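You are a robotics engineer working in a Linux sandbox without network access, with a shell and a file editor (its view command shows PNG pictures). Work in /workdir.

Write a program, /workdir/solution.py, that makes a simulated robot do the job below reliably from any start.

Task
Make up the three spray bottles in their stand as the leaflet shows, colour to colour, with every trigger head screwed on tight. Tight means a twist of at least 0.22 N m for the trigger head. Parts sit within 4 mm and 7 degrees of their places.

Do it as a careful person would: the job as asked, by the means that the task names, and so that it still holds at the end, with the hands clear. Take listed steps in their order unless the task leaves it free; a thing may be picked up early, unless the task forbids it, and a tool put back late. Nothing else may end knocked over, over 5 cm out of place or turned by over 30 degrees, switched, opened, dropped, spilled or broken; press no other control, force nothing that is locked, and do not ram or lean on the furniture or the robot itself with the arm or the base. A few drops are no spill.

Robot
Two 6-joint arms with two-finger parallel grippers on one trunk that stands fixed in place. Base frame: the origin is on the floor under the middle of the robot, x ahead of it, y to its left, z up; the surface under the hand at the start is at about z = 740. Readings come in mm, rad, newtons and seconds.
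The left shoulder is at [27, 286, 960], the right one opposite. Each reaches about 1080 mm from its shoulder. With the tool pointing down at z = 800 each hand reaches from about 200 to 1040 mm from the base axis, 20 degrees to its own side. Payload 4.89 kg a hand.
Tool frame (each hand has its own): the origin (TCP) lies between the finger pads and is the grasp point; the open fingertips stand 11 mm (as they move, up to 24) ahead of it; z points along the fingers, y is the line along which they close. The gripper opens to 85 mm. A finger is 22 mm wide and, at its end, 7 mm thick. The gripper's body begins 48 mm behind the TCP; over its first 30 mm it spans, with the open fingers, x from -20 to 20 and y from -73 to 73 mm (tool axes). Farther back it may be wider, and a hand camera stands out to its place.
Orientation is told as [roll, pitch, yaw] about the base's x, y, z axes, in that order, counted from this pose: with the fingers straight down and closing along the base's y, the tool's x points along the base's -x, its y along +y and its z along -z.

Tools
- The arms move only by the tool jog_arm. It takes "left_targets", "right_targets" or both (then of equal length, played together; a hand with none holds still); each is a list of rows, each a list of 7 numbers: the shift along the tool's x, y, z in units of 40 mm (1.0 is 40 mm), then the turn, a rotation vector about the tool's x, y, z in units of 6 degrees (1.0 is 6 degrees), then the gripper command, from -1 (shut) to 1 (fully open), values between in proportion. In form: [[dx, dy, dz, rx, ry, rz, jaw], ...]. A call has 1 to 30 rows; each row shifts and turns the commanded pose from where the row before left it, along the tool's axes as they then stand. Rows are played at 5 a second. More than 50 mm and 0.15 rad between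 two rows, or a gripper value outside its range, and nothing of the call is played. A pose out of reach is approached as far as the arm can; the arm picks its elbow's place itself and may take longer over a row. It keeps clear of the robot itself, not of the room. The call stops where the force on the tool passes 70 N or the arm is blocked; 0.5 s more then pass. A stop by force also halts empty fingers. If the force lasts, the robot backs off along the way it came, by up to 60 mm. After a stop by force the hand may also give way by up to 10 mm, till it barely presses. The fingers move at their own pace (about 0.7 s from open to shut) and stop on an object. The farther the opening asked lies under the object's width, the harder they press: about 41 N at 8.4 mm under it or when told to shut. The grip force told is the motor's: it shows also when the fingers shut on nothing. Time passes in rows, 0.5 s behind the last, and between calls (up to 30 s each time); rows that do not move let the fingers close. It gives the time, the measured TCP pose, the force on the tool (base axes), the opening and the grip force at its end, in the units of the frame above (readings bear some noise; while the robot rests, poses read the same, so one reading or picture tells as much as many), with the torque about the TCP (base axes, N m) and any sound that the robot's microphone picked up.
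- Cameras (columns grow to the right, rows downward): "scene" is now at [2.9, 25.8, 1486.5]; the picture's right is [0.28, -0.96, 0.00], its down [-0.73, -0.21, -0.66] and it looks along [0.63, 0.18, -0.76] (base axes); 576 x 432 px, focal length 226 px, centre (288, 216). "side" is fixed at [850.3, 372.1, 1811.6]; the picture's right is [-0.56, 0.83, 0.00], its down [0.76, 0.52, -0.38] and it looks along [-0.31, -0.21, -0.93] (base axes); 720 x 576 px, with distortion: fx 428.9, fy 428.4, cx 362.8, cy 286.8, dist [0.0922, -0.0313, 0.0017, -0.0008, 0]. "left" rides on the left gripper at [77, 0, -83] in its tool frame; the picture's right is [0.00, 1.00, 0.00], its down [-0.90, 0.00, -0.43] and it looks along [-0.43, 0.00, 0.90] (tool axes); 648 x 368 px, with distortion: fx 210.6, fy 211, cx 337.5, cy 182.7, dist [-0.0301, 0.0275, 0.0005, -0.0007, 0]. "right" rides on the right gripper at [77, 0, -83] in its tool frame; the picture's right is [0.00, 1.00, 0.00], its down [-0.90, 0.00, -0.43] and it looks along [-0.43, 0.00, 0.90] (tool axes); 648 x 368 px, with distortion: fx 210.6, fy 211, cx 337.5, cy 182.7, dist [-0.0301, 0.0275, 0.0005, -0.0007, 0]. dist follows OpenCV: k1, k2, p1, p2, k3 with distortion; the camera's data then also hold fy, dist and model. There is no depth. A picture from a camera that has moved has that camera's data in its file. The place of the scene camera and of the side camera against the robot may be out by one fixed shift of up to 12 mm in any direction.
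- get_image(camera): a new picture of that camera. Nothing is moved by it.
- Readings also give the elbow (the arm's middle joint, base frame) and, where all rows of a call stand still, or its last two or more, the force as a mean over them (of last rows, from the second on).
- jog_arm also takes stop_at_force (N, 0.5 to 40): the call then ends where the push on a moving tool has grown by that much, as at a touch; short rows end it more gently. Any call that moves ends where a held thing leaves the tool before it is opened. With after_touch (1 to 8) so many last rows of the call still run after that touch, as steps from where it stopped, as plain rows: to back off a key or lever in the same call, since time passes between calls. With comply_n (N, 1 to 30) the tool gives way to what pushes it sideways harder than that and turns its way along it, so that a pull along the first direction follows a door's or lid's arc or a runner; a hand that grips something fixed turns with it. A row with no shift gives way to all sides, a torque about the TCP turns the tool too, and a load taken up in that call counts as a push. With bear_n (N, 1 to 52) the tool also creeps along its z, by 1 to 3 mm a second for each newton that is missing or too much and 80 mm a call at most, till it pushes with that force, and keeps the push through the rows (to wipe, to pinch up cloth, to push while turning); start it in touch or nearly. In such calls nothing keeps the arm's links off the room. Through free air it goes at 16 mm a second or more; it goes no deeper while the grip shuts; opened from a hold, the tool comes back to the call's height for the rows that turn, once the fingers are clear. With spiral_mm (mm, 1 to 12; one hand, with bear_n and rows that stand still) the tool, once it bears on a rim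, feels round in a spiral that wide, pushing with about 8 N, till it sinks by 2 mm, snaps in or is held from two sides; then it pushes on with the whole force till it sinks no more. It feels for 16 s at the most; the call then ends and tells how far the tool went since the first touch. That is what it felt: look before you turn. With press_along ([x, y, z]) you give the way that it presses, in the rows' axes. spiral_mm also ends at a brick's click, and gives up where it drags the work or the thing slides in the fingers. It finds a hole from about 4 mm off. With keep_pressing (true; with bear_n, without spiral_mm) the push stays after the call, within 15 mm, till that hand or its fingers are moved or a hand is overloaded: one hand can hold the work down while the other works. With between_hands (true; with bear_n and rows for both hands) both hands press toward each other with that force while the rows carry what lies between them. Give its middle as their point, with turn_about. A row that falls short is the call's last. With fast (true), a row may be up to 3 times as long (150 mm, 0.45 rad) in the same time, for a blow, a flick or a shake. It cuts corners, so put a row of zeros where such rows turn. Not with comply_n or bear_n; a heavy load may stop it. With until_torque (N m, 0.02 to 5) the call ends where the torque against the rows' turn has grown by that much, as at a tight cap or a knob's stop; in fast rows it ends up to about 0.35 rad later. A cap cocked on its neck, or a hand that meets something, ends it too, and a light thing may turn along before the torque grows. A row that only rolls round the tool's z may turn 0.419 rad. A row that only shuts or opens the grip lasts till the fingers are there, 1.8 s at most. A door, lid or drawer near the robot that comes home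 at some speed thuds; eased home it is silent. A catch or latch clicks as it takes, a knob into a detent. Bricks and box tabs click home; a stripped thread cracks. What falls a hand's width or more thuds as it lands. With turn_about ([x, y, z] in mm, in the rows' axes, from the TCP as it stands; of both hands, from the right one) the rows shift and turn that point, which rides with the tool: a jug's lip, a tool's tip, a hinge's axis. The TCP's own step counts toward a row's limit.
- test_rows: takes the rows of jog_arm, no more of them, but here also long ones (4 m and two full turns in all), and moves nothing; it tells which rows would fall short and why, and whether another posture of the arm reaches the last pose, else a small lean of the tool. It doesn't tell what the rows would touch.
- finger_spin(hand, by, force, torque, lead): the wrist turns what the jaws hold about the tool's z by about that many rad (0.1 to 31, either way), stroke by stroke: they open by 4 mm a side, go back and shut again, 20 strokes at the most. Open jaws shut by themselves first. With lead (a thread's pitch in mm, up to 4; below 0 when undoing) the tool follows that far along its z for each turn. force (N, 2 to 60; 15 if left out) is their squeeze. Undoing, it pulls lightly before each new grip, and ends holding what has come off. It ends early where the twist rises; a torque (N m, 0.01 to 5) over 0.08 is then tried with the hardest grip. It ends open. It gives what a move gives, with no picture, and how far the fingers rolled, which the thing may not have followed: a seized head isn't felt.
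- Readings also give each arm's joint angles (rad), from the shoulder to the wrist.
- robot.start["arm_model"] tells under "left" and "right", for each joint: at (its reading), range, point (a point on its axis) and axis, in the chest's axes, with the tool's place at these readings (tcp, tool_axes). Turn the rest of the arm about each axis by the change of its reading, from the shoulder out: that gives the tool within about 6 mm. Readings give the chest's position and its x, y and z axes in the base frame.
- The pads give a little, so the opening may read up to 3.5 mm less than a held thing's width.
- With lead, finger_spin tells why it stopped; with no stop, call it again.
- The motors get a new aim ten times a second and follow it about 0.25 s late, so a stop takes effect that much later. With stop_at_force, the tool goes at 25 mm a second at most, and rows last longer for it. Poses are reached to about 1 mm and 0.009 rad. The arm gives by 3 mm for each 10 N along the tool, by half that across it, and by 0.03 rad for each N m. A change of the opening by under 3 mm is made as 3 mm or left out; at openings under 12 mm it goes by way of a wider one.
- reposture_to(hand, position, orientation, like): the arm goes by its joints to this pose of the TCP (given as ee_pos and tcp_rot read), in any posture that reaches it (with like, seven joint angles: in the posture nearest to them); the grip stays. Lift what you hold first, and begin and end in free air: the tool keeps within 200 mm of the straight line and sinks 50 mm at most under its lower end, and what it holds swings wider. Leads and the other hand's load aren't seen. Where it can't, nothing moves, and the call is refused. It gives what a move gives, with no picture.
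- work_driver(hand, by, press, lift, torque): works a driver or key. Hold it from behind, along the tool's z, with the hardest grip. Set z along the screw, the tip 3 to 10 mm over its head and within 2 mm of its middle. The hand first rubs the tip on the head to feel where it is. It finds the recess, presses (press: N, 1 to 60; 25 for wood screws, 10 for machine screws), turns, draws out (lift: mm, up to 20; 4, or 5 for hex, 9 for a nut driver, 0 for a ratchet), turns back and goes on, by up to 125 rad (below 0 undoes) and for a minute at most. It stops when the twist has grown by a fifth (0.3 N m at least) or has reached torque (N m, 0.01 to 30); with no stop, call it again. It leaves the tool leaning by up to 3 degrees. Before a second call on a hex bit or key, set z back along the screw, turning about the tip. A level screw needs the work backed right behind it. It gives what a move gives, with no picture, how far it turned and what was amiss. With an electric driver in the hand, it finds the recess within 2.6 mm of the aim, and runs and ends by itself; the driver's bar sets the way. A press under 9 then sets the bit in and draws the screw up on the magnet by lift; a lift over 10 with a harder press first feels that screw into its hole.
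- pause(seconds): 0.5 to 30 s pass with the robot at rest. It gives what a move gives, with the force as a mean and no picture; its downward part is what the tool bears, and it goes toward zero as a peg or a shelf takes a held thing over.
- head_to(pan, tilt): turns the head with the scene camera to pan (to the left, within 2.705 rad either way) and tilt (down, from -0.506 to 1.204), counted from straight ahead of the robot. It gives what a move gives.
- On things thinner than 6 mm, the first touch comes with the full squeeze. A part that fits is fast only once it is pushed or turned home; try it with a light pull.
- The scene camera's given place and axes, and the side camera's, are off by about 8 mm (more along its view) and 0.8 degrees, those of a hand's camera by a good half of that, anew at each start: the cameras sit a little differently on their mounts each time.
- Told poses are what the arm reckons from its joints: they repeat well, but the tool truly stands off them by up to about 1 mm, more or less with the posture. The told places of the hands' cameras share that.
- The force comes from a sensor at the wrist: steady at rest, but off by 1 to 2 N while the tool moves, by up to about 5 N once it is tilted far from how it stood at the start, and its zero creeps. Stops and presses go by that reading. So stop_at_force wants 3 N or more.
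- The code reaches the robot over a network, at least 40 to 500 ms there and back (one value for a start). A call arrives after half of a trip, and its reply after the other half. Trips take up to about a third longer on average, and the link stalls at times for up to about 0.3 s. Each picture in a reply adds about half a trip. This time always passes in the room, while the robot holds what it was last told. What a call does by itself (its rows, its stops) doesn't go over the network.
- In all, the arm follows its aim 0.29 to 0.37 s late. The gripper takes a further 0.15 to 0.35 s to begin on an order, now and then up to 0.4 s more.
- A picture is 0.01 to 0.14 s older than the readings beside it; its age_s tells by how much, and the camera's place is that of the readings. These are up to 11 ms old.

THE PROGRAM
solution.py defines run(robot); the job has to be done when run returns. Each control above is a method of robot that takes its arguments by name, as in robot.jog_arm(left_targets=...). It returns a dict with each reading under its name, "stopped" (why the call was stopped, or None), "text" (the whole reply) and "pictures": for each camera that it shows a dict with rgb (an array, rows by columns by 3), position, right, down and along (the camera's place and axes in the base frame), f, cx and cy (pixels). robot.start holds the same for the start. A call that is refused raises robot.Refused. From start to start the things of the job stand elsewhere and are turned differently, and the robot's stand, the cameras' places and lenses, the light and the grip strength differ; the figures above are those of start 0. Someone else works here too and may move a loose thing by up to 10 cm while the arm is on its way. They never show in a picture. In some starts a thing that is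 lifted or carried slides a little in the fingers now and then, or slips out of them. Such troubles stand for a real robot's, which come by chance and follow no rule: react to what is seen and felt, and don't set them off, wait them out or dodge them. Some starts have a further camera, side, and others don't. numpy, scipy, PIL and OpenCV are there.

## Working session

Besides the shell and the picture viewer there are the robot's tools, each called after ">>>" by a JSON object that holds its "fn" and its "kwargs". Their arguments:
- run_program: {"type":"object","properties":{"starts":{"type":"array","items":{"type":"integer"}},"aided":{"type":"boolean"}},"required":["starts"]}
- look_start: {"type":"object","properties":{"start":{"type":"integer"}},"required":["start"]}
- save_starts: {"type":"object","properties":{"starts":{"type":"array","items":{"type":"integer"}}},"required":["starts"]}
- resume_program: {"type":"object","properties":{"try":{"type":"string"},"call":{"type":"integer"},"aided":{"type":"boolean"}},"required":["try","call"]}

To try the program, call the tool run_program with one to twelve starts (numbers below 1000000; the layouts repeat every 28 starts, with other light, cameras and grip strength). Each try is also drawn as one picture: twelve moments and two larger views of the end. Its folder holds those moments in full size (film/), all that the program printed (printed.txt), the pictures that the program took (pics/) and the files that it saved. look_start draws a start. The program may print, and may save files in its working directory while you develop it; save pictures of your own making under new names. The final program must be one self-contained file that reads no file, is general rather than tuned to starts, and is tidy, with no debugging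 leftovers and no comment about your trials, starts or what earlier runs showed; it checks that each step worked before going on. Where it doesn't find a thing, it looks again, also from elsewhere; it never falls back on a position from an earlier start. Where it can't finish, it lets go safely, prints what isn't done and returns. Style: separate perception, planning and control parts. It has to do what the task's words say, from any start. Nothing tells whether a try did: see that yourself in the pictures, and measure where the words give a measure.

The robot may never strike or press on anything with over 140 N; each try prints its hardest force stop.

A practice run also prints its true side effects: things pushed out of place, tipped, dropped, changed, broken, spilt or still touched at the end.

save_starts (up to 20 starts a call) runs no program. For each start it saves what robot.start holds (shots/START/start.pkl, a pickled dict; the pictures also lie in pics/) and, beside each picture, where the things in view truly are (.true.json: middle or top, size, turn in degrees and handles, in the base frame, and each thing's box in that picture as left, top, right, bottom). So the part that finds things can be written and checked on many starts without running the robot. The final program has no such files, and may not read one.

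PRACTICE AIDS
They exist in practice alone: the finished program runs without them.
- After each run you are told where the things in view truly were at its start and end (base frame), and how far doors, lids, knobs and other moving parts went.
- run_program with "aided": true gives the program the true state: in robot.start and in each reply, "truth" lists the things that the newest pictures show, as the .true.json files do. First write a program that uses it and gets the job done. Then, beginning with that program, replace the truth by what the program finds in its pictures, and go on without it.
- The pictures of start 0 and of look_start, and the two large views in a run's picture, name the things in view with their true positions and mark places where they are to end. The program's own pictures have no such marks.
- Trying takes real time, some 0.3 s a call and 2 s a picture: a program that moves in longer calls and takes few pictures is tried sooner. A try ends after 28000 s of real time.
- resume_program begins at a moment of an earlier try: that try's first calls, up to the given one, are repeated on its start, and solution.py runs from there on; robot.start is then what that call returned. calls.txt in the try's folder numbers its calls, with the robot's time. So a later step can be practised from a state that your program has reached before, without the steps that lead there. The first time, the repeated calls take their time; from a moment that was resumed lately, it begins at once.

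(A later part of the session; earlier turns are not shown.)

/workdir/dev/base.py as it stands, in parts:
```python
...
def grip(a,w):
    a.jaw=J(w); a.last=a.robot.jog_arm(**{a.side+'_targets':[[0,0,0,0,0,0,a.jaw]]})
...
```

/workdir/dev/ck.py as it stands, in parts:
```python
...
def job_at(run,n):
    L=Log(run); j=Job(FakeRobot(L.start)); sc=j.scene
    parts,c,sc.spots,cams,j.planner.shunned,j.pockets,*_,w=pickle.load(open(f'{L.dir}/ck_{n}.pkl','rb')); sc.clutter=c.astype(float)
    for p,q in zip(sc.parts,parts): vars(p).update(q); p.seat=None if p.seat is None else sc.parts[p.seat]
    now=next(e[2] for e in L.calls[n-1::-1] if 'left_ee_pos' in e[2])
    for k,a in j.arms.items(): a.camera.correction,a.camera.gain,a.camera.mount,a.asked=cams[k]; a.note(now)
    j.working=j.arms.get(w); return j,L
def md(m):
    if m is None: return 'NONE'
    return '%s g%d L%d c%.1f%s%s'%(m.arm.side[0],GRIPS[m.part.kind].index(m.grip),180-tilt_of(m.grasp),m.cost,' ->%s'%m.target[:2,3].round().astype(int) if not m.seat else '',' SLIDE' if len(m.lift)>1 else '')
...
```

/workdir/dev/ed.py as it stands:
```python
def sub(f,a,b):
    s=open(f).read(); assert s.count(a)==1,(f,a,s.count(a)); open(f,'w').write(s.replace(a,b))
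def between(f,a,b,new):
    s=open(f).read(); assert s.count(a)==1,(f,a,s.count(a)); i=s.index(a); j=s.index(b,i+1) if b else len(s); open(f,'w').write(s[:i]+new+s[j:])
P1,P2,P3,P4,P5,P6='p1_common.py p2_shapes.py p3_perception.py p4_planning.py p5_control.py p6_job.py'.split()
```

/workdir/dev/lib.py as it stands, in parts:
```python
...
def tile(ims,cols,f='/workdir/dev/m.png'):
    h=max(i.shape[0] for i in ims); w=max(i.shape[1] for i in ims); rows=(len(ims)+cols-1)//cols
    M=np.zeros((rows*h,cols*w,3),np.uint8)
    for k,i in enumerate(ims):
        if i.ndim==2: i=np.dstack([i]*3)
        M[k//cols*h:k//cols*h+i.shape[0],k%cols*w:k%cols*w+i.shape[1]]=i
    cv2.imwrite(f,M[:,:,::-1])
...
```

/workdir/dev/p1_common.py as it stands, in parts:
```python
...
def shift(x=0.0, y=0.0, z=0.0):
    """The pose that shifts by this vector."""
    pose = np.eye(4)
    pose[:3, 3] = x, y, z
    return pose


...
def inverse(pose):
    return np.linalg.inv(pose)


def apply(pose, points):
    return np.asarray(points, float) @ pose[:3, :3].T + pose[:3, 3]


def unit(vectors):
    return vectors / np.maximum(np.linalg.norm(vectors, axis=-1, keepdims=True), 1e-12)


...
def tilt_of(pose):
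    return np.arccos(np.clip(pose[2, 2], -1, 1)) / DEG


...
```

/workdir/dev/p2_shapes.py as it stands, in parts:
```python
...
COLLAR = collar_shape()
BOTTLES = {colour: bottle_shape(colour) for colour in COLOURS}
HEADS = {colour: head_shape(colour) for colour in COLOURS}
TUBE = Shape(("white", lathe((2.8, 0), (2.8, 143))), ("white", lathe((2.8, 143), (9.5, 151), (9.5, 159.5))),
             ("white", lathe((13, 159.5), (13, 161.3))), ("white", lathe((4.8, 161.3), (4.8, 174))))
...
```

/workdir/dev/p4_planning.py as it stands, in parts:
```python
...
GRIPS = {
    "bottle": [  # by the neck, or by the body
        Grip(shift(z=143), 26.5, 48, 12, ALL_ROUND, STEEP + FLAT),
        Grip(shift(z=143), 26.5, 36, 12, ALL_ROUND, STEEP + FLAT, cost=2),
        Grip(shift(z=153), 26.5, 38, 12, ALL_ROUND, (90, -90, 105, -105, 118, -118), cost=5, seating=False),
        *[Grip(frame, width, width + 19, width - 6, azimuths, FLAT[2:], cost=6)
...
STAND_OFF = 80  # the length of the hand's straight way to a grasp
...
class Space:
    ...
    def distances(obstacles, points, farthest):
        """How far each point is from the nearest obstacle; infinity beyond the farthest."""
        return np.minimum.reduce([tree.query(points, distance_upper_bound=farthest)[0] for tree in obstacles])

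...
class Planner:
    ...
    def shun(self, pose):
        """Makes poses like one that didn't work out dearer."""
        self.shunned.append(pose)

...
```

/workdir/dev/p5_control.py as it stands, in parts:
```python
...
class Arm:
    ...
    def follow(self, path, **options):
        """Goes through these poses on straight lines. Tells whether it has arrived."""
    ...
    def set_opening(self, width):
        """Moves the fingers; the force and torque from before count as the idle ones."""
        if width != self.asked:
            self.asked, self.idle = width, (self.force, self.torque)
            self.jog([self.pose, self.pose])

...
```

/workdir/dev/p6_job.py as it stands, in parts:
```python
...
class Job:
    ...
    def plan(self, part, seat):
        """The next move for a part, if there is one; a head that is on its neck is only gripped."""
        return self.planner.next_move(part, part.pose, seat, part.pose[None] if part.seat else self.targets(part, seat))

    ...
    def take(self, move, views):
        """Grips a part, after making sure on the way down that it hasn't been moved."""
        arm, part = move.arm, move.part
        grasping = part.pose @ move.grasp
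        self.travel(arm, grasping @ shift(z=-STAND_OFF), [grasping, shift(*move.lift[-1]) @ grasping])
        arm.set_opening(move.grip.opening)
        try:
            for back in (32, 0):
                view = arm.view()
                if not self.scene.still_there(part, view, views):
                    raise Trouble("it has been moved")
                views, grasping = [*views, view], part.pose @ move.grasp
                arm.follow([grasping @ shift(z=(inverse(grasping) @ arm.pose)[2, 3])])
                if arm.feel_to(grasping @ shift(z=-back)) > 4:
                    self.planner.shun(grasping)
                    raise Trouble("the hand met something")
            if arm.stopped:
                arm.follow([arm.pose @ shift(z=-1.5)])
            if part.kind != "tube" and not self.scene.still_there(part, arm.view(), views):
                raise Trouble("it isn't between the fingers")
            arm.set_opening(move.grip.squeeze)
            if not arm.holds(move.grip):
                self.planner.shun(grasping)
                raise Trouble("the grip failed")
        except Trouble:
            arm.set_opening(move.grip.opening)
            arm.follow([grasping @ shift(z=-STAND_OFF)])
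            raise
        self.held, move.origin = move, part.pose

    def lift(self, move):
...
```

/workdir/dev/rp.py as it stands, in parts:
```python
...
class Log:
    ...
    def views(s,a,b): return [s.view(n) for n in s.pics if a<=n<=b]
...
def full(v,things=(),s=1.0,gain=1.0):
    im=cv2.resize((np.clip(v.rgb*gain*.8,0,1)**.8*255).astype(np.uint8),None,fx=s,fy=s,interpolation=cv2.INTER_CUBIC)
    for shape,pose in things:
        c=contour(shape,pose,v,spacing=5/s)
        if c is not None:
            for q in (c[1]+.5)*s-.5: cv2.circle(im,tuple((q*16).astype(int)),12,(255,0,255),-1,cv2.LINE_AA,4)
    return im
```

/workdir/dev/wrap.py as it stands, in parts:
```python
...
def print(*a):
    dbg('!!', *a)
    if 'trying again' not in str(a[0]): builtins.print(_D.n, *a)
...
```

```bash
cd /workdir; ls runs | tail -4; R=runs/$(ls runs | grep ^045); grep -n "still\|moved" $R/dbg.txt | head -20; ls $R/pics | tail -20; cat dev/rp.py; cat dev/ck.py; cat dev/lib.py | head -60
```

```text
044_start72
044_start74
044_start9
045_start74
4:339 566  still True 0.52 0.69 [561.8 181.8 790.9] y-20 t117 err [-0.2  0.8  0.9] (y54 t117)
5:342 573  still False 0.00 [561.8 181.8 790.9] y-20 t117 err [-0.2  0.8  0.9] (y54 t117)
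6:343 575 !! blue bottle: it has been moved; trying again
10:356 600  still True 0.50 0.68 [561.5 182.  790.9] y-20 t117 err [-0.5  1.   0.9] (y54 t117)
11:359 607  still False 0.00 [561.5 182.  790.9] y-20 t117 err [-0.5  1.   0.9] (y54 t117)
12:360 609 !! blue bottle: it has been moved; trying again
16:373 636  still True 0.53 0.69 [561.7 181.9 791. ] y-20 t117 err [-0.3  0.9  1. ] (y54 t117)
17:376 643  still False 0.00 [561.7 181.9 791. ] y-20 t117 err [-0.3  0.9  1. ] (y54 t117)
18:377 645 !! blue bottle: it has been moved; trying again
22:390 672  still True 0.50 0.69 [561.5 182.  790.6] y-20 t117 err [-0.5  1.   0.6] (y54 t117)
23:393 679  still False 0.00 [561.5 182.  790.6] y-20 t117 err [-0.5  1.   0.6] (y54 t117)
24:394 681 !! blue bottle: it has been moved; trying again
28:407 707  still True 0.51 0.69 [561.4 181.9 790.5] y-21 t117 err [-0.6  0.9  0.5] (y54 t117)
29:410 714  still False 0.00 [561.4 181.9 790.5] y-21 t117 err [-0.6  0.9  0.5] (y54 t117)
30:411 716 !! blue bottle: it has been moved; trying again
34:424 743  still True 0.51 0.67 [561.5 181.9 790.6] y-20 t117 err [-0.5  0.9  0.6] (y54 t117)
35:427 750  still False 0.00 [561.5 181.9 790.6] y-20 t117 err [-0.5  0.9  0.6] (y54 t117)
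36:428 752 !! blue bottle: it has been moved; trying again
40:441 784  still True 0.55 0.70 [561.6 181.9 790.7] y-20 t117 err [-0.4  0.9  0.7] (y54 t117)
41:444 791  still False 0.00 [561.6 181.9 790.7] y-20 t117 err [-0.4  0.9  0.7] (y54 t117)
517_left.json
517_left.png
519_left.json
519_left.png
521_left.json
521_left.png
527_left.json
527_left.png
530_left.json
530_left.png
535_left.json
535_left.png
537_left.json
537_left.png
539_left.json
539_left.png
544_left.json
544_left.png
548_left.json
548_left.png
from lib import *
class Log:
    def __init__(s,run):
        s.dir=glob.glob(f'/workdir/runs/{run}*')[0]; s.log=pickle.load(open(s.dir+'/log.pkl','rb')); s.start=s.log[0][2]
        s.calls=[e for e in s.log[1:] if not isinstance(e[2],str)]
        files=sorted((f for f in glob.glob(s.dir+'/pics/*.png') if not os.path.basename(f).startswith('000_')),key=lambda f:int(os.path.basename(f).split('_')[0]))
        s.pics=[n+1 for n,e in enumerate(s.calls) if e[0]=='get_image']; s.files={}; d=s.dir; s.notes=[e[1] for e in s.log if e[2]=='note'] if 0 else [e[1] for e in s.log if isinstance(e[2],str) and e[2]=='note']
        def mapped(d):
            fs=sorted((f for f in glob.glob(d+'/pics/*.png') if not os.path.basename(f).startswith('000_')),key=lambda f:int(os.path.basename(f).split('_')[0]))
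            ns=[int(l.split()[0]) for l in open(d+'/calls.txt') if 'get_image' in l]; m=dict(zip(ns[::-1],fs[::-1]))
            return {**mapped('/workdir/runs/'+open(d+'/base.txt').read()),**m} if os.path.exists(d+'/base.txt') else m
        s.files=mapped(s.dir)
        s.cams={k:Camera(s.start['pictures'][k]) for k in ('left','right')}; f=s.dir+'/cal.pkl'
        if os.path.exists(f):
            for k,x in pickle.load(open(f,'rb')).items(): s.cams[k].correction,s.cams[k].gain,s.cams[k].mount=x
        else:
            for k,c in s.cams.items():
                N=[n for n in s.pics if s.calls[n-1][1]['camera']==k][:3*len(SURVEY[k])]; c.calibrate([s.view(n) for i,n in enumerate(N) if i%3<2])
            pickle.dump({k:(c.correction,c.gain,c.mount) for k,c in s.cams.items()},open(f,'wb'))
    def view(s,n):
        n=max(k for k in s.pics if k<=n); name,kw,r=s.calls[n-1]; side=kw['camera']; p=dict(r['pictures'][side]); p['rgb']=cv2.imread(s.files[n])[:,:,::-1].copy()
        q=next(e[2] for e in s.calls[n-1::-1] if side+'_ee_pos' in e[2])
        v=View(s.cams[side],p,tool_pose(q[side+'_ee_pos'],*np.degrees(q[side+'_tcp_rot'])[::-1]),q[side+'_opening']); v.truth=r.get('truth') or []; v.n=n; return v
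    def views(s,a,b): return [s.view(n) for n in s.pics if a<=n<=b]
KEY = {'stand': 'bottle stand', 'collar': 'warning collar', 'tube': 'dip tube', 'head': 'trigger head', 'red': 'washroom refill bottle', 'blue': 'glass refill bottle', 'green': 'counter refill bottle'}
def true_pose(v,key,shape,near=None):
    T=[t for t in v.truth if t['name']==KEY[key]]; t=min(T,key=lambda t:np.linalg.norm(np.subtract(t['centre'],v.tool[:3,3] if near is None else near)))
    return shift(*t['centre'])@turn(z=t['yaw'])@shift(*-shape.middle)
def full(v,things=(),s=1.0,gain=1.0):
    im=cv2.resize((np.clip(v.rgb*gain*.8,0,1)**.8*255).astype(np.uint8),None,fx=s,fy=s,interpolation=cv2.INTER_CUBIC)
    for shape,pose in things:
        c=contour(shape,pose,v,spacing=5/s)
        if c is not None:
            for q in (c[1]+.5)*s-.5: cv2.circle(im,tuple((q*16).astype(int)),12,(255,0,255),-1,cv2.LINE_AA,4)
    return im
from rp import *
class FakeRobot:
    def __init__(s,start): s.start=start; s.Refused=RuntimeError
def job_at(run,n):
    L=Log(run); j=Job(FakeRobot(L.start)); sc=j.scene
    parts,c,sc.spots,cams,j.planner.shunned,j.pockets,*_,w=pickle.load(open(f'{L.dir}/ck_{n}.pkl','rb')); sc.clutter=c.astype(float)
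    for p,q in zip(sc.parts,parts): vars(p).update(q); p.seat=None if p.seat is None else sc.parts[p.seat]
    now=next(e[2] for e in L.calls[n-1::-1] if 'left_ee_pos' in e[2])
    for k,a in j.arms.items(): a.camera.correction,a.camera.gain,a.camera.mount,a.asked=cams[k]; a.note(now)
    j.working=j.arms.get(w); return j,L
def md(m):
    if m is None: return 'NONE'
    return '%s g%d L%d c%.1f%s%s'%(m.arm.side[0],GRIPS[m.part.kind].index(m.grip),180-tilt_of(m.grasp),m.cost,' ->%s'%m.target[:2,3].round().astype(int) if not m.seat else '',' SLIDE' if len(m.lift)>1 else '')
def why(j,arm,start,goal,spheres,carried=None):
    P=j.planner; obstacles,K=P.space.obstacles(carried),arm.kinematics; lowest=min(start[2,3],goal[2,3])
    print('start',start[:3,3],K.solve(start),'goal',goal[:3,3],K.solve(goal))
    for height in lowest+np.array([0,80,170,280,400]):
        keys=[K.solve(start)[0],P.raised(K,start,height),P.raised(K,goal,height),K.solve(goal)[0]]
        seg=[np.linspace(a,b,int((np.abs(b-a)/(1,1,1,2,2,4)).max()/0.012)+2) for a,b in zip(keys,keys[1:])]; joints=np.vstack(seg)
        poses=K.forward(joints)[0]; room=P.space.room(obstacles,arm,joints,spheres)[0]
        way=np.r_[0,np.cumsum(np.linalg.norm(np.diff(poses[:,:3,3],axis=0),axis=1))][:,None]
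        wanted=np.minimum(np.minimum(room[0]+0.2*way,room[-1]+0.2*(way[-1]-way)),29); m=room-np.minimum(wanted,4)+2.5; i,k=np.unravel_index(m.argmin(),m.shape)
        print(' h %.0f'%height,[len(s) for s in seg],'worst %.1f at %d'%(m.min(),i),poses[i,:3,3],'sphere',spheres[k] if k<len(spheres) else 'wrist%d'%(k-len(spheres)),'room %.1f'%room[i,k])
import pickle,glob,os,sys,time,json
_d=os.path.dirname(os.path.abspath(__file__))
for _f in sorted(glob.glob(_d+'/p[0-9]_*.py')): exec(compile(open(_f).read(),_f,'exec'))
np.set_printoptions(suppress=True,linewidth=200,precision=2)
def tool_of(p):
    T=np.eye(4)
    if 'tool' in p: T[:3,3],T[:3,:3]=p['tool']; return T
    C=np.eye(4); C[:3,:3]=Rotation.from_matrix(np.column_stack([p['right'],p['down'],p['along']])).as_matrix(); C[:3,3]=p['position']
    a=unit(np.array([-0.4304,0,0.9026])); M=np.eye(4); M[:3,:3]=np.column_stack([[0,1,0],np.cross(a,[0,1,0]),a]); M[:3,3]=76.87,0,-82.87
    return C@inverse(M)
def load(run,keep=lambda p:True,cal=lambda p:p['tag'] in('cal','cal0','cal1'),redo=False):
    S=pickle.load(open(f'/workdir/runs/{run}/shots.pkl','rb')); cams={}; V=[]
    for p in S:
        c=cams.setdefault(p['cam'],None) or Camera(p); cams[p['cam']]=c
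        v=View(c,p,tool_of(p),p.get('opening',85)); v.tag=p['tag']; v.p=p; V.append(v)
    f=f'/workdir/runs/{run}/cal.pkl'
    if os.path.exists(f) and not redo:
        for k,(a,b) in pickle.load(open(f,'rb')).items(): cams[k].correction,cams[k].gain=a,b; cams[k].mount=np.mean([inverse(v.tool)@v.told for v in V if v.camera is cams[k]],axis=0)
    else:
        for k,c in cams.items(): c.calibrate([v for v in V if v.camera is c and cal(v.p)])
        pickle.dump({k:(c.correction,c.gain) for k,c in cams.items()},open(f,'wb'))
    for v in V: v.settle()
    return [v for v in V if keep(v.p)]
def truth(V):
    T=[]
    for v in V:
        for t in v.p.get('truth') or []:
            if 'centre' in t and not any(t['name']==u['name'] and np.linalg.norm(np.subtract(t['centre'],u['centre']))<8 for u in T): T.append(t)
    return T
def tile(ims,cols,f='/workdir/dev/m.png'):
    h=max(i.shape[0] for i in ims); w=max(i.shape[1] for i in ims); rows=(len(ims)+cols-1)//cols
    M=np.zeros((rows*h,cols*w,3),np.uint8)
    for k,i in enumerate(ims):
        if i.ndim==2: i=np.dstack([i]*3)
        M[k//cols*h:k//cols*h+i.shape[0],k%cols*w:k%cols*w+i.shape[1]]=i
    cv2.imwrite(f,M[:,:,::-1])
RUNS=sorted(os.path.basename(r) for r in glob.glob('/workdir/runs/012_*'))
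def crop(v,things,centre,half,s=4,gain=1.0):
    px=v.project(np.array(centre,float))[0]; o=np.round(px-half).astype(int)
    M=np.array([[s,0,-s*(o[0]-.5)-.5],[0,s,-s*(o[1]-.5)-.5]],float)
    im=cv2.warpAffine((np.clip(v.rgb*gain*.8,0,1)**.8*255).astype(np.uint8),M,(int(2*half*s),)*2,flags=cv2.INTER_CUBIC)
    for shape,pose in things:
        c=contour(shape,pose,v,spacing=8/s)
        if c is None: continue
        for q in c[1]@M[:,:2].T+M[:,2]: cv2.circle(im,tuple((q*16).astype(int)),12,(255,0,255),-1,cv2.LINE_AA,4)
    return im
def show(shape,pose,V,n=5,size=300,gain=1.0,fill=1.15):
    c=apply(pose,shape.middle); out=[]
    for v in nearest_views(V,c,n) if n else V:
        half=max(10,int(shape.radius*fill*210/v.project(c)[1])); out.append(crop(v,[(shape,pose)],c,half,size/2/half,gain))
    return out
def pz(shape,pose): return '%s yaw %.1f tilt %.1f'%(apply(pose,shape.middle).round(1),yaw_of(pose),tilt_of(pose))
```

```bash
cd /workdir/dev; cat p4_planning.py
```

```text
# ======================================================================================
# Planning
# ======================================================================================

class Kinematics:
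    """Closed-form kinematics of one arm, elbow up and with the wrist as at the start."""

    def __init__(self, model, chest):
        joints = [0, 1, 3, 4, 5, 6]
        points = np.array(model["point"])[joints] + chest
        axes = np.array(model["axis"])[joints]
        normal = axes[1]
        self.base = points[0]
        self.limits = np.array(model["range"])[joints] + [0.06, -0.06]
        self.limits[2, 0] = 0.22
        self.limits[4] = 0.3, np.pi - 0.3
        self.upper, self.fore = (np.linalg.norm(np.cross(points[i + 1] - points[i], normal)) for i in (1, 2))
        self.wrist = np.linalg.norm(np.cross(points[4] - points[5], axes[5]))
        self.hand = abs((points[4] - chest - model["tcp"]) @ axes[5])
        self.offset = (points[4] - self.base) @ normal

    def solve(self, poses):
        """Joint angles for tool poses, and how far (rad) they stay inside their limits."""
        along, across = poses[..., :3, 2], poses[..., :3, 1]
        centre = poses[..., :3, 3] - self.hand * along - self.base
        reach = np.sqrt(np.maximum(centre[..., 0] ** 2 + centre[..., 1] ** 2 - self.offset ** 2, 1.0))
        pan = np.arctan2(centre[..., 1], centre[..., 0]) - np.arctan2(self.offset, reach)
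        out, normal = self.plane(pan)
        link = unit(np.cross(along, normal))
        link_out, link_up = (link * out).sum(-1), link[..., 2]
        far, high = reach - self.wrist * link_out, centre[..., 2] - self.wrist * link_up
        cosine = (far ** 2 + high ** 2 - self.upper ** 2 - self.fore ** 2) / (2 * self.upper * self.fore)
        elbow = np.arccos(np.clip(cosine, -1, 1))
        lift = np.arctan2(far, high) - np.arctan2(self.fore * np.sin(elbow), self.upper + self.fore * cosine)
        bend = lift + elbow - np.arctan2(-link_up, link_out)
        swing = np.arccos(np.clip((normal * along).sum(-1), -1, 1))
        level = np.cross(link, along)
        roll = np.arctan2((across * link).sum(-1), (across * level).sum(-1))
        joints = np.stack([pan, lift, elbow, bend, swing, roll], -1)
        slack = np.minimum(joints - self.limits[:, 0], self.limits[:, 1] - joints).min(-1)
        return joints, np.where(reach > 1.0, slack, -1.0)

    @staticmethod
    def plane(pan):
        """The outward direction and the normal of the plane in which the arm bends."""
        zero = np.zeros_like(pan)
        return np.stack([np.cos(pan), np.sin(pan), zero], -1), np.stack([-np.sin(pan), np.cos(pan), zero], -1)

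    def forward(self, joints):
        """Tool poses for joint angles, and the elbow and wrist points on the way there."""
        pan, lift, elbow, bend, swing, roll = np.moveaxis(joints, -1, 0)
        out, normal = self.plane(pan)

        def ray(angle):
            return np.sin(angle)[..., None] * out + np.cos(angle)[..., None] * UP

        knee = self.base + self.upper * ray(lift)
        first = knee + self.fore * ray(lift + elbow)
        second = first + self.offset * normal
        link = ray(lift + elbow - bend + np.pi / 2)
        third = second + self.wrist * link
        along = np.cos(swing)[..., None] * normal + np.sin(swing)[..., None] * np.cross(normal, link)
        across = np.cos(roll)[..., None] * np.cross(link, along) + np.sin(roll)[..., None] * link
        poses = np.zeros(pan.shape + (4, 4))
        poses[..., :3, :] = np.stack([np.cross(across, along), across, along, third + self.hand * along], -1)
        poses[..., 3, 3] = 1
        return poses, np.stack([knee, first, second, third], -2)

    def chain(self, pose):
        """The corners of the arm, from the shoulder to the tool, when the tool has this pose."""
        elbow, first, second, third = self.forward(self.solve(pose)[0])[1]
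        aside = second - first
        return [self.base, self.base + aside, elbow + aside, elbow, first, second, third, pose[:3, 3]]


@functools.cache
def hand_spheres(opening):
    """Spheres that cover the hand, in the tool's frame: x, y, z, radius, and the room that each should have."""
    half, tip = opening / 2, fingertip(opening)
    finger = [(x, half + 3.5, tip - back, 3.7, 7) for x in (-7.5, 0, 7.5) for back in (3.6, 12, 24)]
    finger += [(x, half + 8.5, tip - back, 5.5, 7) for x in (-2.5, 2.5) for back in (9, 19, 30)]
    finger += [(-9, half + 10, tip - 45, 11, 10), (9, half + 10, tip - 45, 11, 10), (0, half + 22, tip - 48, 13, 10),
               (0, half / 2 + 40, tip / 2 - 66, 16, 12), (0, 54, -86, 19, 15), (0, 12, -90, 30, 15)]
    body = [(0, 0, z, 44, 20) for z in (-120, -155, -190, -225)]
    body += [(84, 0, -97, 30, 20), (50, 0, -110, 22, 20)] + [(-42, y, z, 16, 12) for y in (-8, 8) for z in (-92, -110)]
    return np.vstack([finger, np.array(finger) * (1, -1, 1, 1, 1), body])


def segment_distances(points, start, end):
    run = end - start
    share = np.clip(((points - start) * run).sum(-1, keepdims=True) / (run ** 2).sum(-1, keepdims=True), 0, 1)
    return np.linalg.norm(points - start - share * run, axis=-1)


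class Grip:
    """A way to pinch a part across the z axis of a frame in it, with the tool's poses in the part's frame that do it.

    The tool leans from that axis toward each azimuth, with the pads' lowest corner at the frame's origin.
    The jaws come with the opening, are shut to the squeeze, and then read the part's width.
    The pads go in deeper by the sink, even if they then touch what the part rests on.
    For each pose, a spin turns a round part about its axis such that the tool leans toward +x.
    """

    def __init__(self, frame, width, opening, squeeze, azimuths, leans, cost=0.0, deepest=-9, seating=True, sink=0.0):
        self.width, self.opening, self.squeeze, self.seating, self.sink = width, opening, squeeze, seating, sink
        poses = []
        for azimuth, lean in itertools.product(azimuths, leans):
            side = -1 if lean < 0 else 1
            corner = max(np.interp(abs(lean), (0, 15, 30, 45, 60, 90), (11, 5, 3, 0, -3, -9)), deepest)
            poses.append(frame @ turn(z=azimuth) @ shift(side * corner)
                         @ turn(y=180 + lean) @ shift(side * 11, 0, -fingertip(width)))
        self.poses = np.array(poses)
        across, along = self.poses[:, :3, 1], self.poses[:, :3, 2]
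        aside = np.where((np.cross(across, UP) * along).sum(1, keepdims=True) > 1e-6, -across, across)
        self.spins = np.array([turn(z=np.arctan2(x, y) / DEG) for x, y, _ in aside])
        self.leans = np.round([180 - tilt_of(pose) for pose in poses])
        self.costs = cost + np.abs(np.tile(leans, len(azimuths))) / 40


ALL_ROUND = range(0, 360, 15)
STEEP = (0, 15, -15, 30, -30)
FLAT = (45, -45, 60, -60, 75, -75)
SIDEWAYS = (62, -62, 73, -73, 85, -85, 103, -103)
GRIPS = {
    "bottle": [  # by the neck, or by the body
        Grip(shift(z=143), 26.5, 48, 12, ALL_ROUND, STEEP + FLAT),
        Grip(shift(z=143), 26.5, 36, 12, ALL_ROUND, STEEP + FLAT, cost=2),
        Grip(shift(z=153), 26.5, 38, 12, ALL_ROUND, (90, -90, 105, -105, 118, -118), cost=5, seating=False),
        *[Grip(frame, width, width + 19, width - 6, azimuths, FLAT[2:], cost=6)
          for frame in (shift(z=75), shift(z=35) @ turn(x=180), shift(z=98) @ turn(x=180))
          for width, azimuths in ((43, (0, 180)), (65, (90, 270)))]],
    "collar": [  # from its narrow end, or from its wide one
        Grip(shift(z=-2.8), 43, 58, 36, ALL_ROUND, STEEP + (60,), sink=1.5),
        Grip(shift(z=-2.8), 43, 51, 36, ALL_ROUND, STEEP + (60,), cost=2, sink=1.5),
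        Grip(shift(z=2.8) @ turn(x=180), 43, 55, 33, ALL_ROUND, STEEP + FLAT[:4] + (52, -52, 66, -66, 71, -71), 1)],
    "tube": [  # by the nub on its top, or by the rod; its thin flange must not be squeezed
        Grip(shift(z=163.8), 10, 20, 4, ALL_ROUND, STEEP),
        Grip(shift(z=163), 10, 20, 4, ALL_ROUND, FLAT[:4], cost=3, deepest=1),
        Grip(shift(z=163), 10, 20, 4, ALL_ROUND, (75, -75, 88, -88), cost=1.5, deepest=-5),
        *[Grip(shift(z=z), 6, 18, 2, ALL_ROUND, (75, -75, 88, -88), cost, deepest=-4.5, seating=False)
          for z, cost in ((118, 4), (80, 5))]],
    "head": [  # by the body from above, by the cap from a side, or in other ways to turn it over
        Grip(shift(z=34.5), 28, 50, 14, (90, 270), STEEP),
        Grip(shift(z=34.5), 28, 39, 14, (90, 270), STEEP, cost=2),
        Grip(shift(z=2.5), 34, 45, 24, (0, 180), SIDEWAYS),
        Grip(shift(z=2.5), 34, 41, 24, (0, 180), SIDEWAYS, cost=2),
        Grip(shift(z=2.5), 34, 42, 24, (-15, 15, 165, 195), SIDEWAYS, cost=2),
        *[Grip(shift(-side * 8, 7, 33.3) @ turn(y=side * 90), 67, 80, 57, (90, 270), STEEP, cost=4, seating=False)
          for side in (1, -1)],
        Grip(shift(0, -10, 44), 28, 44, 14, (90, 270), SIDEWAYS, cost=6),
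        Grip(shift(z=15) @ turn(x=180), 35, 48, 24, ALL_ROUND, STEEP + FLAT, cost=4, seating=False)]}
SEATING_LEAN = {"bottle": 30, "collar": 105, "tube": 90, "head": 105}  # the most that the tool leans over a seat
LIFTS = {"bottle": 35, "collar": 30, "tube": 55, "head": 40}  # from where a part is taken
HOVERS = {"bottle": 47, "collar": 44, "tube": 172, "head": 40}  # over its seat
STAND_OFF = 80  # the length of the hand's straight way to a grasp
TIPPING = turn(y=-63)  # a collar that is let go like this drops the right way up
TURNED_OVER = {"collar": TIPPING, "head": turn(y=94)}
PARKING = {"left": tool_pose((380, 760, 1150)), "right": tool_pose((380, -700, 1150))}
TRIPLET = np.array([shift(), shift(0, 35, 0), shift(30, 17, 14)])  # the tool's places for three stereo pictures


@dataclasses.dataclass
class Move:
    """How an arm takes a part and where it puts it: on its seat, or on the table if the seat is None."""
    arm: object
    part: Part
    grip: Grip
    grasp: np.ndarray
    lift: np.ndarray
    target: np.ndarray
    seat: Part
    cost: float
    origin: np.ndarray = None

    @property
    def spheres(self):
        """Spheres that cover the hand and the part in it."""
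        points = apply(inverse(self.grasp), self.part.shape.skin(12))
        return np.vstack([hand_spheres(self.grip.width), np.c_[points, np.tile((0, 12), (len(points), 1))]])

    def masked(self, views):
        """Views from the holding hand, leaving out what the part covers."""
        return [view.without(self.part.shape, view.tool @ inverse(self.grasp)) for view in views]

    @property
    def hover(self):
        return (HOVERS if self.seat else LIFTS)[self.part.kind]


class Space:
    """The free space over the table. Whatever isn't a part is taken to be solid down to the table.

    While one arm moves, the other one is taken to be parked, unless it holds something.
    """

    def __init__(self, scene):
        self.scene, self.clutter, self.columns = scene, None, None

    def obstacles(self, without):
        """Search trees of the points on all that stands on the table, but for one part."""
        scene = self.scene
        if scene.clutter is not self.clutter:
            self.clutter = scene.clutter
            tops = self.clutter[np.argsort(-self.clutter[:, 2]), :3]
            tops = tops[np.unique(np.round(tops[:, :2] / 3), axis=0, return_index=True)[1]]
            columns = np.vstack([tops[tops[:, 2] - depth > TABLE] - depth * UP for depth in range(0, 300, 7)])
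            self.columns = cKDTree(columns[scene.apart(columns, 5)], balanced_tree=False)
        skins = [apply(part.pose, part.shape.skin(4)) for part in scene.parts
                 if part is not without and part.pose is not None]
        return [self.columns, cKDTree(np.vstack(skins), balanced_tree=False)]

    @staticmethod
    def distances(obstacles, points, farthest):
        """How far each point is from the nearest obstacle; infinity beyond the farthest."""
        return np.minimum.reduce([tree.query(points, distance_upper_bound=farthest)[0] for tree in obstacles])

    def room(self, obstacles, arm, joints, spheres):
        """For each posture and each sphere of hand, load and wrist: its room (mm), and what it should have."""
        poses, links = arm.kinematics.forward(joints)
        elbow, first, second, third = np.moveaxis(links, 1, 0)
        forearm = [0.8 * first + 0.2 * elbow, 0.6 * first + 0.4 * elbow]
        centres = np.einsum("nij,kj->nki", poses[:, :3, :3], spheres[:, :3]) + poses[:, None, :3, 3]
        centres = np.concatenate([centres, np.stack([third, second, first, (first + second) / 2, *forearm], 1)], 1)
        radii, wanted = np.r_[spheres[:, 3], 65, 65, 65, 55, 55, 55], np.r_[spheres[:, 4], [25] * 6]
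        room = np.empty(centres.shape[:2])
        for small, farthest in (radii < 20, 52), (radii >= 20, 100):
            room[:, small] = self.distances(obstacles, centres[:, small], farthest) - radii[small]
        over_table = centres[..., 2] - TABLE - radii
        room = np.minimum(room, np.where(radii > 15, over_table, 5 * (over_table - 1)))
        base, aside = arm.kinematics.base, second - first
        other = arm.other.kinematics.chain(arm.other.pose if arm.other.gripping else PARKING[arm.other.side])
        hand = np.flatnonzero((spheres[:, 3] > 15) & (spheres[:, 2] > -160))
        bulky = np.flatnonzero(radii[:len(spheres) + 2] > 15)
        capsules = [(elbow, first, 44, hand), (base + aside, elbow + aside, 58, bulky), (base, base + aside, 66, bulky),
                    (base, base * (1, 1, 0), 85, bulky), (UP, 1500 * UP, 110, bulky)]
        capsules += [(start, end, 80, np.flatnonzero(radii > 12)) for start, end in zip(other, other[1:])]
        for start, end, radius, which in capsules:
            reach = segment_distances(centres[:, which], start[..., None, :], end[..., None, :])
            room[:, which] = np.minimum(room[:, which], reach - radius - np.minimum(radii[which], 50))
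        return np.minimum(room, 30), wanted


class Planner:
    """Chooses grasps, places, viewpoints and routes that keep clear of what the scene holds."""

    def __init__(self, scene, arms):
        self.scene, self.arms, self.space = scene, arms, Space(scene)
        self.shunned = []

    def shun(self, pose):
        """Makes poses like one that didn't work out dearer."""
        self.shunned.append(pose)

    @staticmethod
    def above_table(poses, spheres):
        """A quick test of whether the hand stays out of the table in these poses."""
        return (poses[..., 2, :3] @ spheres[:, :3].T - spheres[:, 3]).min(-1) + poses[..., 2, 3] > TABLE - 2

    def price(self, obstacles, arm, stations, spheres):
        """What it costs to pass each list of tool poses: nothing with room to spare, infinity if it can't be done."""
        joints, slack = arm.kinematics.solve(stations)
        slack = np.where(np.ptp(joints[..., 5], axis=1) < 2, slack.min(1), -1)
        costs = np.full(len(stations), np.inf)
        able = np.flatnonzero((slack > 0) & self.above_table(stations, spheres).all(1))
        room = np.full((len(able), 1), np.inf)
        for station in range(stations.shape[1]):
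            if len(able):
                here, wanted = self.space.room(obstacles, arm, joints[able, station], spheres)
                able, room = able[here.min(1) > -2], np.minimum(room, here)[here.min(1) > -2]
        if len(able):
            crowding = (np.maximum(1 - room / wanted, 0) ** 2).sum(1) + 8 * np.maximum(1 - room.min(1) / 2, 0) ** 2
            costs[able] = crowding + 3 * np.maximum(1 - slack[able] / 0.3, 0) ** 2
        for pose in self.shunned:
            near = np.linalg.norm(stations[..., :3, 3] - pose[:3, 3], axis=-1) < 25
            costs += 6 * (near & ((stations[..., :3, :3] * pose[:3, :3]).sum((-1, -2)) > 2.85)).any(1)
        return costs

    def price_handling(self, obstacles, arm, grip, tools, rises):
        """The cost of the open hand's way to each of these tool poses, and of the shut hand's way up."""
        ways = np.array([shift(z=-back) for back in (0, 10, 25, 50, STAND_OFF)])
        costs = self.price(obstacles, arm, tools[:, None] @ ways, hand_spheres(grip.opening))
        able = np.isfinite(costs)
        steps = np.vstack([np.linspace(a, b, 3) for a, b in zip([np.zeros(3), *rises], rises)])
        raised = np.array([shift(*step) for step in steps]) @ tools[able, None]
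        costs[able] += self.price(obstacles, arm, raised, hand_spheres(grip.width)) / 2
        return costs

    def way_out(self, obstacles, part, pose):
        """The shifts that bring a part clear: straight up, or first along its axis from under something."""
        rise, along = LIFTS[part.kind] * UP, pose[:3, 2] * (1, 1, 0)
        ways = [[rise]] + [[6 * UP, 6 * UP + far * along, rise + far * along] for far in (-50, 50, -100, 100)]
        skin = apply(pose, part.shape.skin(6))
        skin = skin[skin[:, 2] > pose[2, 3] + 45] if part.kind == "tube" and tilt_of(pose) < 20 else skin

        def crowding(way):
            steps = np.vstack([np.linspace(a, b, 5)[1:] for a, b in zip([np.zeros(3), *way], way)])
            return (self.space.distances(obstacles, skin + steps[:, None], 4) < 3).sum() + 25 * len(way)

        return np.array(min(ways, key=crowding))

    def moves(self, part, pose, targets, seat):
        """Ways to bring a part from this pose to each of the targets, the cheapest first."""
        obstacles = self.space.obstacles(part)
        lift, hover = self.way_out(obstacles, part, pose), (HOVERS if seat else LIFTS)[part.kind]
        steepest = 0 if part.seat else SEATING_LEAN[part.kind] if seat else 180
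        best = {}
        for arm, grip in itertools.product(self.arms, GRIPS[part.kind]):
            usable = np.flatnonzero(grip.leans <= steepest)
            if not len(usable) or (seat and not grip.seating):
                continue
            picks = grip.costs[usable] + self.price_handling(obstacles, arm, grip, pose @ grip.poses[usable], lift)
            order = np.argsort(picks)
            pairs = [(index, target) for index in order[np.isfinite(picks[order])] for target in range(len(targets))]
            if not pairs or picks.min() > 3 + min((move.cost for move in best.values()), default=np.inf):
                continue
            index, target = np.array(pairs).T
            goals = targets[target] @ grip.spins[usable[index]] if part.round else targets[target]
            tools = goals @ grip.poses[usable[index]]
            joints, slack = arm.kinematics.solve(tools)
            travel = np.abs(joints - arm.kinematics.solve(pose @ grip.poses[usable[index]])[0]).sum(1) / 8
            realigning = 0.04 * target * (part.kind == "head" and seat is not None)
            possible = (slack > 0) & (tools[:, 2, 2] < 0.3) & self.above_table(tools, hand_spheres(grip.opening))
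            hopeful = np.where(possible, picks[index] + travel + realigning, np.inf)
            tried = np.argsort(hopeful)[:min(np.isfinite(hopeful).sum(), 600)]
            if len(tried):
                costs = hopeful[tried] + self.price_handling(obstacles, arm, grip, tools[tried], [hover * UP])
                for cost, k in zip(costs, tried):
                    place = tuple(apply(goals[k], part.shape.middle).round(-1))
                    if cost < (best[place].cost if place in best else np.inf):
                        grasp = shift(z=-grip.sink) @ grip.poses[usable[index[k]]]
                        best[place] = Move(arm, part, grip, grasp, lift, goals[k], seat, cost)
        return sorted(best.values(), key=lambda move: move.cost)

    def places(self, part, pose, tilt):
        """Poses on bare spots of the table in which a part has room, with this tilt."""
        rests = np.array(resting(part.shape, tilt, range(0, 360, 20), height=12 * (tilt is TIPPING)))
        obstacles = self.space.obstacles(part)
        spots = self.scene.spots[self.scene.spots[:, 2] > (42 if part.kind == "bottle" else 32)]
        room = self.space.distances(obstacles, np.c_[spots[:, :2], np.full(len(spots), TABLE + 40)], 130)
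        way = np.linalg.norm(spots[:, :2] - pose[:2, 3], axis=1)
        merit = np.minimum(room, 130) + np.minimum(spots[:, 2], 60) - way / 6
        chosen = []
        for spot in spots[np.argsort(-merit), :2]:
            if len(chosen) < 14 and all(np.linalg.norm(spot - other) > 60 for other in chosen):
                chosen.append(spot)
        poses = np.array([shift(*spot) @ rest for spot in chosen for rest in rests]).reshape(-1, 4, 4)
        skin = part.shape.skin(12)
        return poses[[self.space.distances(obstacles, apply(place, skin), 15).min() > 14 for place in poses]]

    @staticmethod
    def lying(part, pose):
        """The tilt with which a part that isn't upright is laid down elsewhere, much as it lies now."""
        if part.kind == "bottle":
            quarters = round(np.arctan2(-pose[2, 1], pose[2, 0]) / (90 * DEG))
            return turn(y=-90) @ turn(z=90 * quarters)
        round_ones = {"tube": turn(y=-86.4), "collar": turn(y=-tilt_of(pose))}
        return round_ones.get(part.kind, shift(*-pose[:3, 3]) @ pose)

    def next_move(self, part, pose, seat, targets, stops=2):
        """The first move on a part's way to its seat.

        If need be, it is first pulled into the open, and stood up. Of things that lie upside down, a head is laid on
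        its side, and a collar is set on its rim, so far over that it drops the right way up.
        """
        upright = tilt_of(pose) < 30
        options = self.moves(part, pose, targets, seat)[:1] if upright or part.kind != "bottle" else []
        righted = TURNED_OVER.get(part.kind, turn()) if tilt_of(pose) > 120 else turn()
        for left, tilt in enumerate([righted, self.lying(part, pose)][:min(stops, 1 if upright else 2)]):
            stable = part.kind != "tube" or tilt_of(tilt) > 75
            if stable and not part.seat and not any(option.cost < 12 for option in options):
                for move in self.moves(part, pose, self.places(part, pose, tilt), None)[:6]:
                    onward = self.next_move(part, move.target, seat, targets, left)
                    if onward:
                        options.append(dataclasses.replace(move, cost=move.cost + onward.cost + 2))
                        break
        return min(options, key=lambda move: move.cost, default=None)

    def viewpoint(self, point, distance, arms, spheres, subject, toward):
        """An arm and three tool poses from which it has a free sight of a point, near one of some directions."""
        toward = unit(np.reshape(toward, (-1, 3)))
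        pitches = (-30, -15, 0, 15, 30) if toward[0, 2] > 0.6 else (-60, -45, -30, -15, 45, 60)
        sight = np.array([-0.30, 0, 0.954])
        poses = np.array([tool_pose(point, yaw, pitch, roll) @ shift(*-((77, 0, -83) + sight * distance * scale))
                          for yaw in range(0, 360, 30) for pitch in pitches for roll in (-25, 0, 25)
                          for scale in (1, 1.4)])
        lines = np.einsum("nij,j->ni", poses[:, :3, :3], -sight)
        rays = point + lines[:, None] * np.arange(40, distance, 12)[:, None]
        hidden = np.maximum(1 - self.space.distances(self.space.obstacles(subject), rays, 25).min(1) / 25, 0)
        costs = 10 * hidden ** 2 + 8 * (1 - (lines @ toward.T).max(1)) + np.tile((0, 3), len(poses) // 2)
        obstacles, options = self.space.obstacles(None), []
        for arm in arms:
            travel = np.abs(arm.kinematics.solve(poses)[0] - arm.kinematics.solve(arm.pose)[0]).sum(1) / 6
            total = costs + travel + self.price(obstacles, arm, poses[:, None] @ TRIPLET, spheres + (0, 0, 0, 0, 20))
            options.append((total.min(), arm, poses[total.argmin()] @ TRIPLET))
        cost, arm, triplet = min(options, key=lambda option: option[0])
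        return (arm, triplet) if np.isfinite(cost) else None

    @staticmethod
    def twist_room(arm, sense):
        """How many degrees the upright hand can still turn; a sense of -1 is clockwise from above."""
        roll = arm.kinematics.solve(arm.pose)[0][5]
        direction = np.sign(wrap(arm.kinematics.solve(arm.pose @ turn(z=-sense))[0][5] - roll, 2 * np.pi))
        return (arm.kinematics.limits[5, 1] - direction * roll) / DEG

    def peek(self, move, hover):
        """A tool pose near the hovering one from which the camera sees past the held part."""
        poses = np.array([shift(z=rise) @ hover @ shift(x, y)
                          for x, y in ((-30, 50), (-30, -50), (0, 40), (0, -40), (0, 0)) for rise in (25, 0)])
        costs = self.price(self.space.obstacles(move.part), move.arm, poses[:, None], move.spheres)
        return poses[np.argmin(costs + np.arange(len(poses)) // 4)]

    def routes(self, arm, start, goal, spheres, carried=None):
        """Lists of tool poses that lead to a goal: directly, along the tool's z at either end, or round about."""
        obstacles = self.space.obstacles(carried)

        def waypoints():
            for leave, arrive in (0, 0), (0, 90), (90, 0), (90, 90), (160, 160):
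                between = np.array([start @ shift(z=-leave), goal @ shift(z=-arrive)])
                if not leave + arrive or arm.kinematics.solve(between)[1].min() > 0:
                    yield between
            yield from zip(self.escapes(obstacles, arm, start, spheres), self.escapes(obstacles, arm, goal, spheres))

        for between in waypoints():
            poses = self.arch(obstacles, arm, np.array([start, *between, goal]), spheres)
            if poses is not None:
                yield self.in_rows(poses)

    def escapes(self, obstacles, arm, pose, spheres):
        """A few high, upright and roomy poses to which the joints can turn evenly from this one."""
        start, limits = arm.kinematics.solve(pose)[0], arm.kinematics.limits
        ends = start + np.random.default_rng(0).normal(0, (0.25, 0.25, 0.35, 0.7, 0.6, 0.3), (800, 6))
        ends = ends[((ends > limits[:, 0]) & (ends < limits[:, 1])).all(1)]
        room = self.space.room(obstacles, arm, start[None], spheres)[0]
        least = np.minimum(room, 4) - 1
        for share in np.linspace(0.15, 1, 18) ** 2:
            if len(ends):
                room = self.space.room(obstacles, arm, start + share * (ends - start), spheres)[0]
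                ends, room = ends[(room > least).all(1)], room[(room > least).all(1)]
        poses = arm.kinematics.forward(ends)[0]
        costs = 300 * poses[:, 2, 2] - np.minimum(poses[:, 2, 3], 1200) - 10 * room[:len(ends)].min(1)
        return poses[np.argsort(costs)[:4]]

    def arch(self, obstacles, arm, ends, spheres):
        """Tool poses through four given ones, with the joints turning evenly: up from the second, down to the third."""
        kinematics, best = arm.kinematics, (np.inf, None)
        fixed = kinematics.solve(ends)[0]
        for height in ends[1:3, 2, 3].min() + np.array([0, 40, 80, 120, 170, 220, 280, 340, 400]):
            keys = [*fixed[:2], *(self.raised(kinematics, end, height) for end in ends[1:3]), *fixed[2:]]
            joints = np.vstack([np.linspace(a, b, int((np.abs(b - a) / (1, 1, 1, 2, 2, 4)).max() / 0.012) + 2)
                                for a, b in zip(keys, keys[1:])])
            poses = kinematics.forward(joints)[0]
            room = self.space.room(obstacles, arm, joints, spheres)[0]
            way = np.r_[0, np.cumsum(np.linalg.norm(np.diff(poses[:, :3, 3], axis=0), axis=1))][:, None]
            wanted = np.minimum(np.minimum(room[0] + 0.2 * way, room[-1] + 0.2 * (way[-1] - way)), 29)
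            lack = np.linalg.norm(np.maximum(wanted - room, 0).max(0) * np.where(room.min(0) < 10, 3, 1))
            if lack < 0.9 * best[0] and (room > np.minimum(wanted, 4) - 2.5).all():
                best = lack, poses
            if best[0] < 6:
                break
        return best[1]

    @staticmethod
    def raised(kinematics, pose, height):
        """The joint angles that hold the tool at this height over a pose, drawn in if that is out of reach."""
        inward, rise = unit((kinematics.base - pose[:3, 3]) * (1, 1, 0)), max(height - pose[2, 3], 0)
        poses = np.array([shift(*(share * rise * UP + pull * inward)) @ pose
                          for share in (1, 0.5) for pull in range(0, 2 * int(rise) + 1, 20)] + [pose])
        joints, slack = kinematics.solve(poses)
        alike = np.abs(joints - joints[-1]).max(1) < 2
        return joints[np.argmax(np.r_[(slack > 0)[:-1], True] & alike)]

    @staticmethod
    def in_rows(poses):
        """Fewer poses along the same path, about one row's length apart."""
        steps = [max(np.divide(gap(a, b), (40, 7))) for a, b in zip(poses, poses[1:])]
        lengths = np.r_[0, np.cumsum(steps)]
        stations = np.interp(np.linspace(0, lengths[-1], int(lengths[-1]) + 2)[1:], lengths, np.arange(len(poses)))
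        return [blend(poses[int(k)], poses[min(int(k) + 1, len(poses) - 1)], k % 1) for k in stations]
```

```bash
cd /workdir/dev; OMP_NUM_THREADS=1 python - <<'E'
from rp import *
L=Log('045_start74')
V=L.views(336,343)
print([v.n for v in V])
tile([full(v) for v in V[-4:]],2)
E
sed -n 1,8p ../runs/045_start74/dbg.txt | cut -c1-200
```

```text
[339, 342]
324 0 CK blue bottle
334 553 close blue bottle True 0.75 [561.2 181.8 789.9] y-21 t116 err [-0.8  0.8 -0.1] (y54 t117)
335 553 PICK blue bottle left g2 L118 cost 14.0 -> [233. -46.] 
339 566  still True 0.52 0.69 [561.8 181.8 790.9] y-20 t117 err [-0.2  0.8  0.9] (y54 t117)
342 573  still False 0.00 [561.8 181.8 790.9] y-20 t117 err [-0.2  0.8  0.9] (y54 t117)
343 575 !! blue bottle: it has been moved; trying again
343 575 CK blue bottle
351 588 close blue bottle True 0.75 [561.  181.9 789.9] y-21 t116 err [-1.   0.9 -0.1] (y54 t117)
```

View /workdir/dev/m.png

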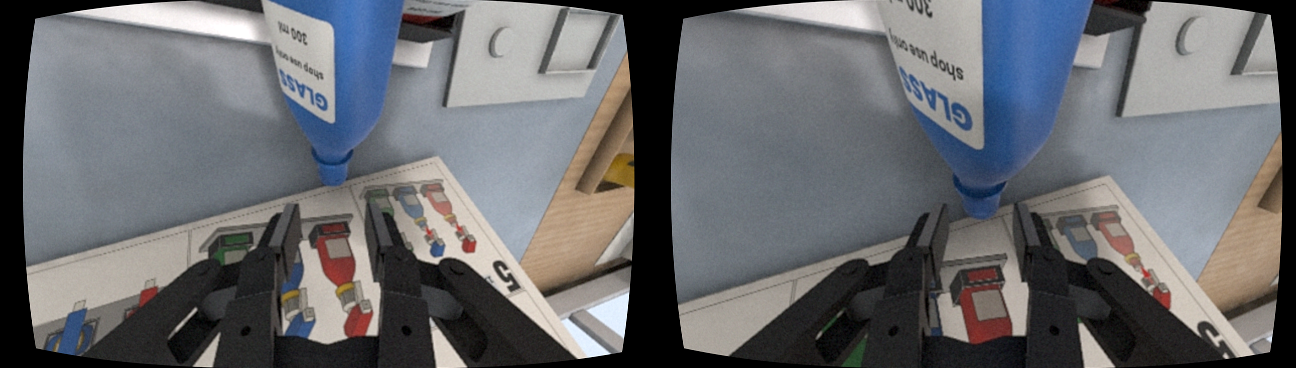

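```bash
cd /workdir/dev; OMP_NUM_THREADS=1 python - <<'E'
from lib import *
shapes={'bottle':BOTTLES['red'],'collar':COLLAR,'tube':TUBE,'head':HEADS['red']}
cam=np.array([(84,0,-97,30),(50,0,-110,22),(0,0,-120,44),(0,12,-90,30)])
a=unit(np.array([-0.4304,0,0.9026]))
for kind,gs in GRIPS.items():
    sh=shapes[kind]
    for gi,g in enumerate(gs):
        out={}
        for p in g.poses:
            d=sh.distances(apply(p,cam[:,:3])).min(1)-cam[:,3]
            v=apply(inverse(p),sh.vertices); dep=((v-(77,0,-83))@a).min()
            side=np.sign(p[2,0])
            k=(round(180-tilt_of(p)),int(side))
            o=out.setdefault(k,[1e9,1e9]); o[0]=min(o[0],d.min()); o[1]=min(o[1],dep)
        print(kind,gi,{k:(round(v[0]),round(v[1])) for k,v in out.items() if v[0]<15 or v[1]<20})
E
```

```text
bottle 0 {}
bottle 1 {}
bottle 2 {(105, -1): (25, -5), (118, -1): (0, -21)}
bottle 3 {(60, 1): (15, 44)}
bottle 4 {(60, 1): (13, 40)}
bottle 5 {}
bottle 6 {}
bottle 7 {}
bottle 8 {}
collar 0 {}
collar 1 {}
collar 2 {}
tube 0 {}
tube 1 {}
tube 2 {}
tube 3 {}
tube 4 {}
head 0 {}
head 1 {}
head 2 {}
head 3 {}
head 4 {}
head 5 {}
head 6 {}
head 7 {(62, 1): (12, 84), (62, -1): (12, 67)}
head 8 {}
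```

```bash
cd /workdir/dev; OMP_NUM_THREADS=1 python - <<'E'
from ed import *
sub(P4,"(90, -90, 105, -105, 118, -118), cost=5","(90, -90, 105, 118), cost=5")
sub(P6,"""        except Trouble:
            arm.set_opening(move.grip.opening)
            arm.follow([grasping @ shift(z=-STAND_OFF)])
""","""        except Trouble:
            if part.troubles:
                self.planner.shun(grasping)
            arm.set_opening(move.grip.opening)
            arm.follow([grasping @ shift(z=-STAND_OFF)])
""")
E
OMP_NUM_THREADS=1 python - <<'E'
from ck import *
j,L=job_at('044_start74',324)
p=j.scene.bottles['blue']
t=time.time(); m=j.plan(p,j.scene.stand); print(md(m),time.time()-t)
E
```

```text
NONE 0.9742929935455322
```

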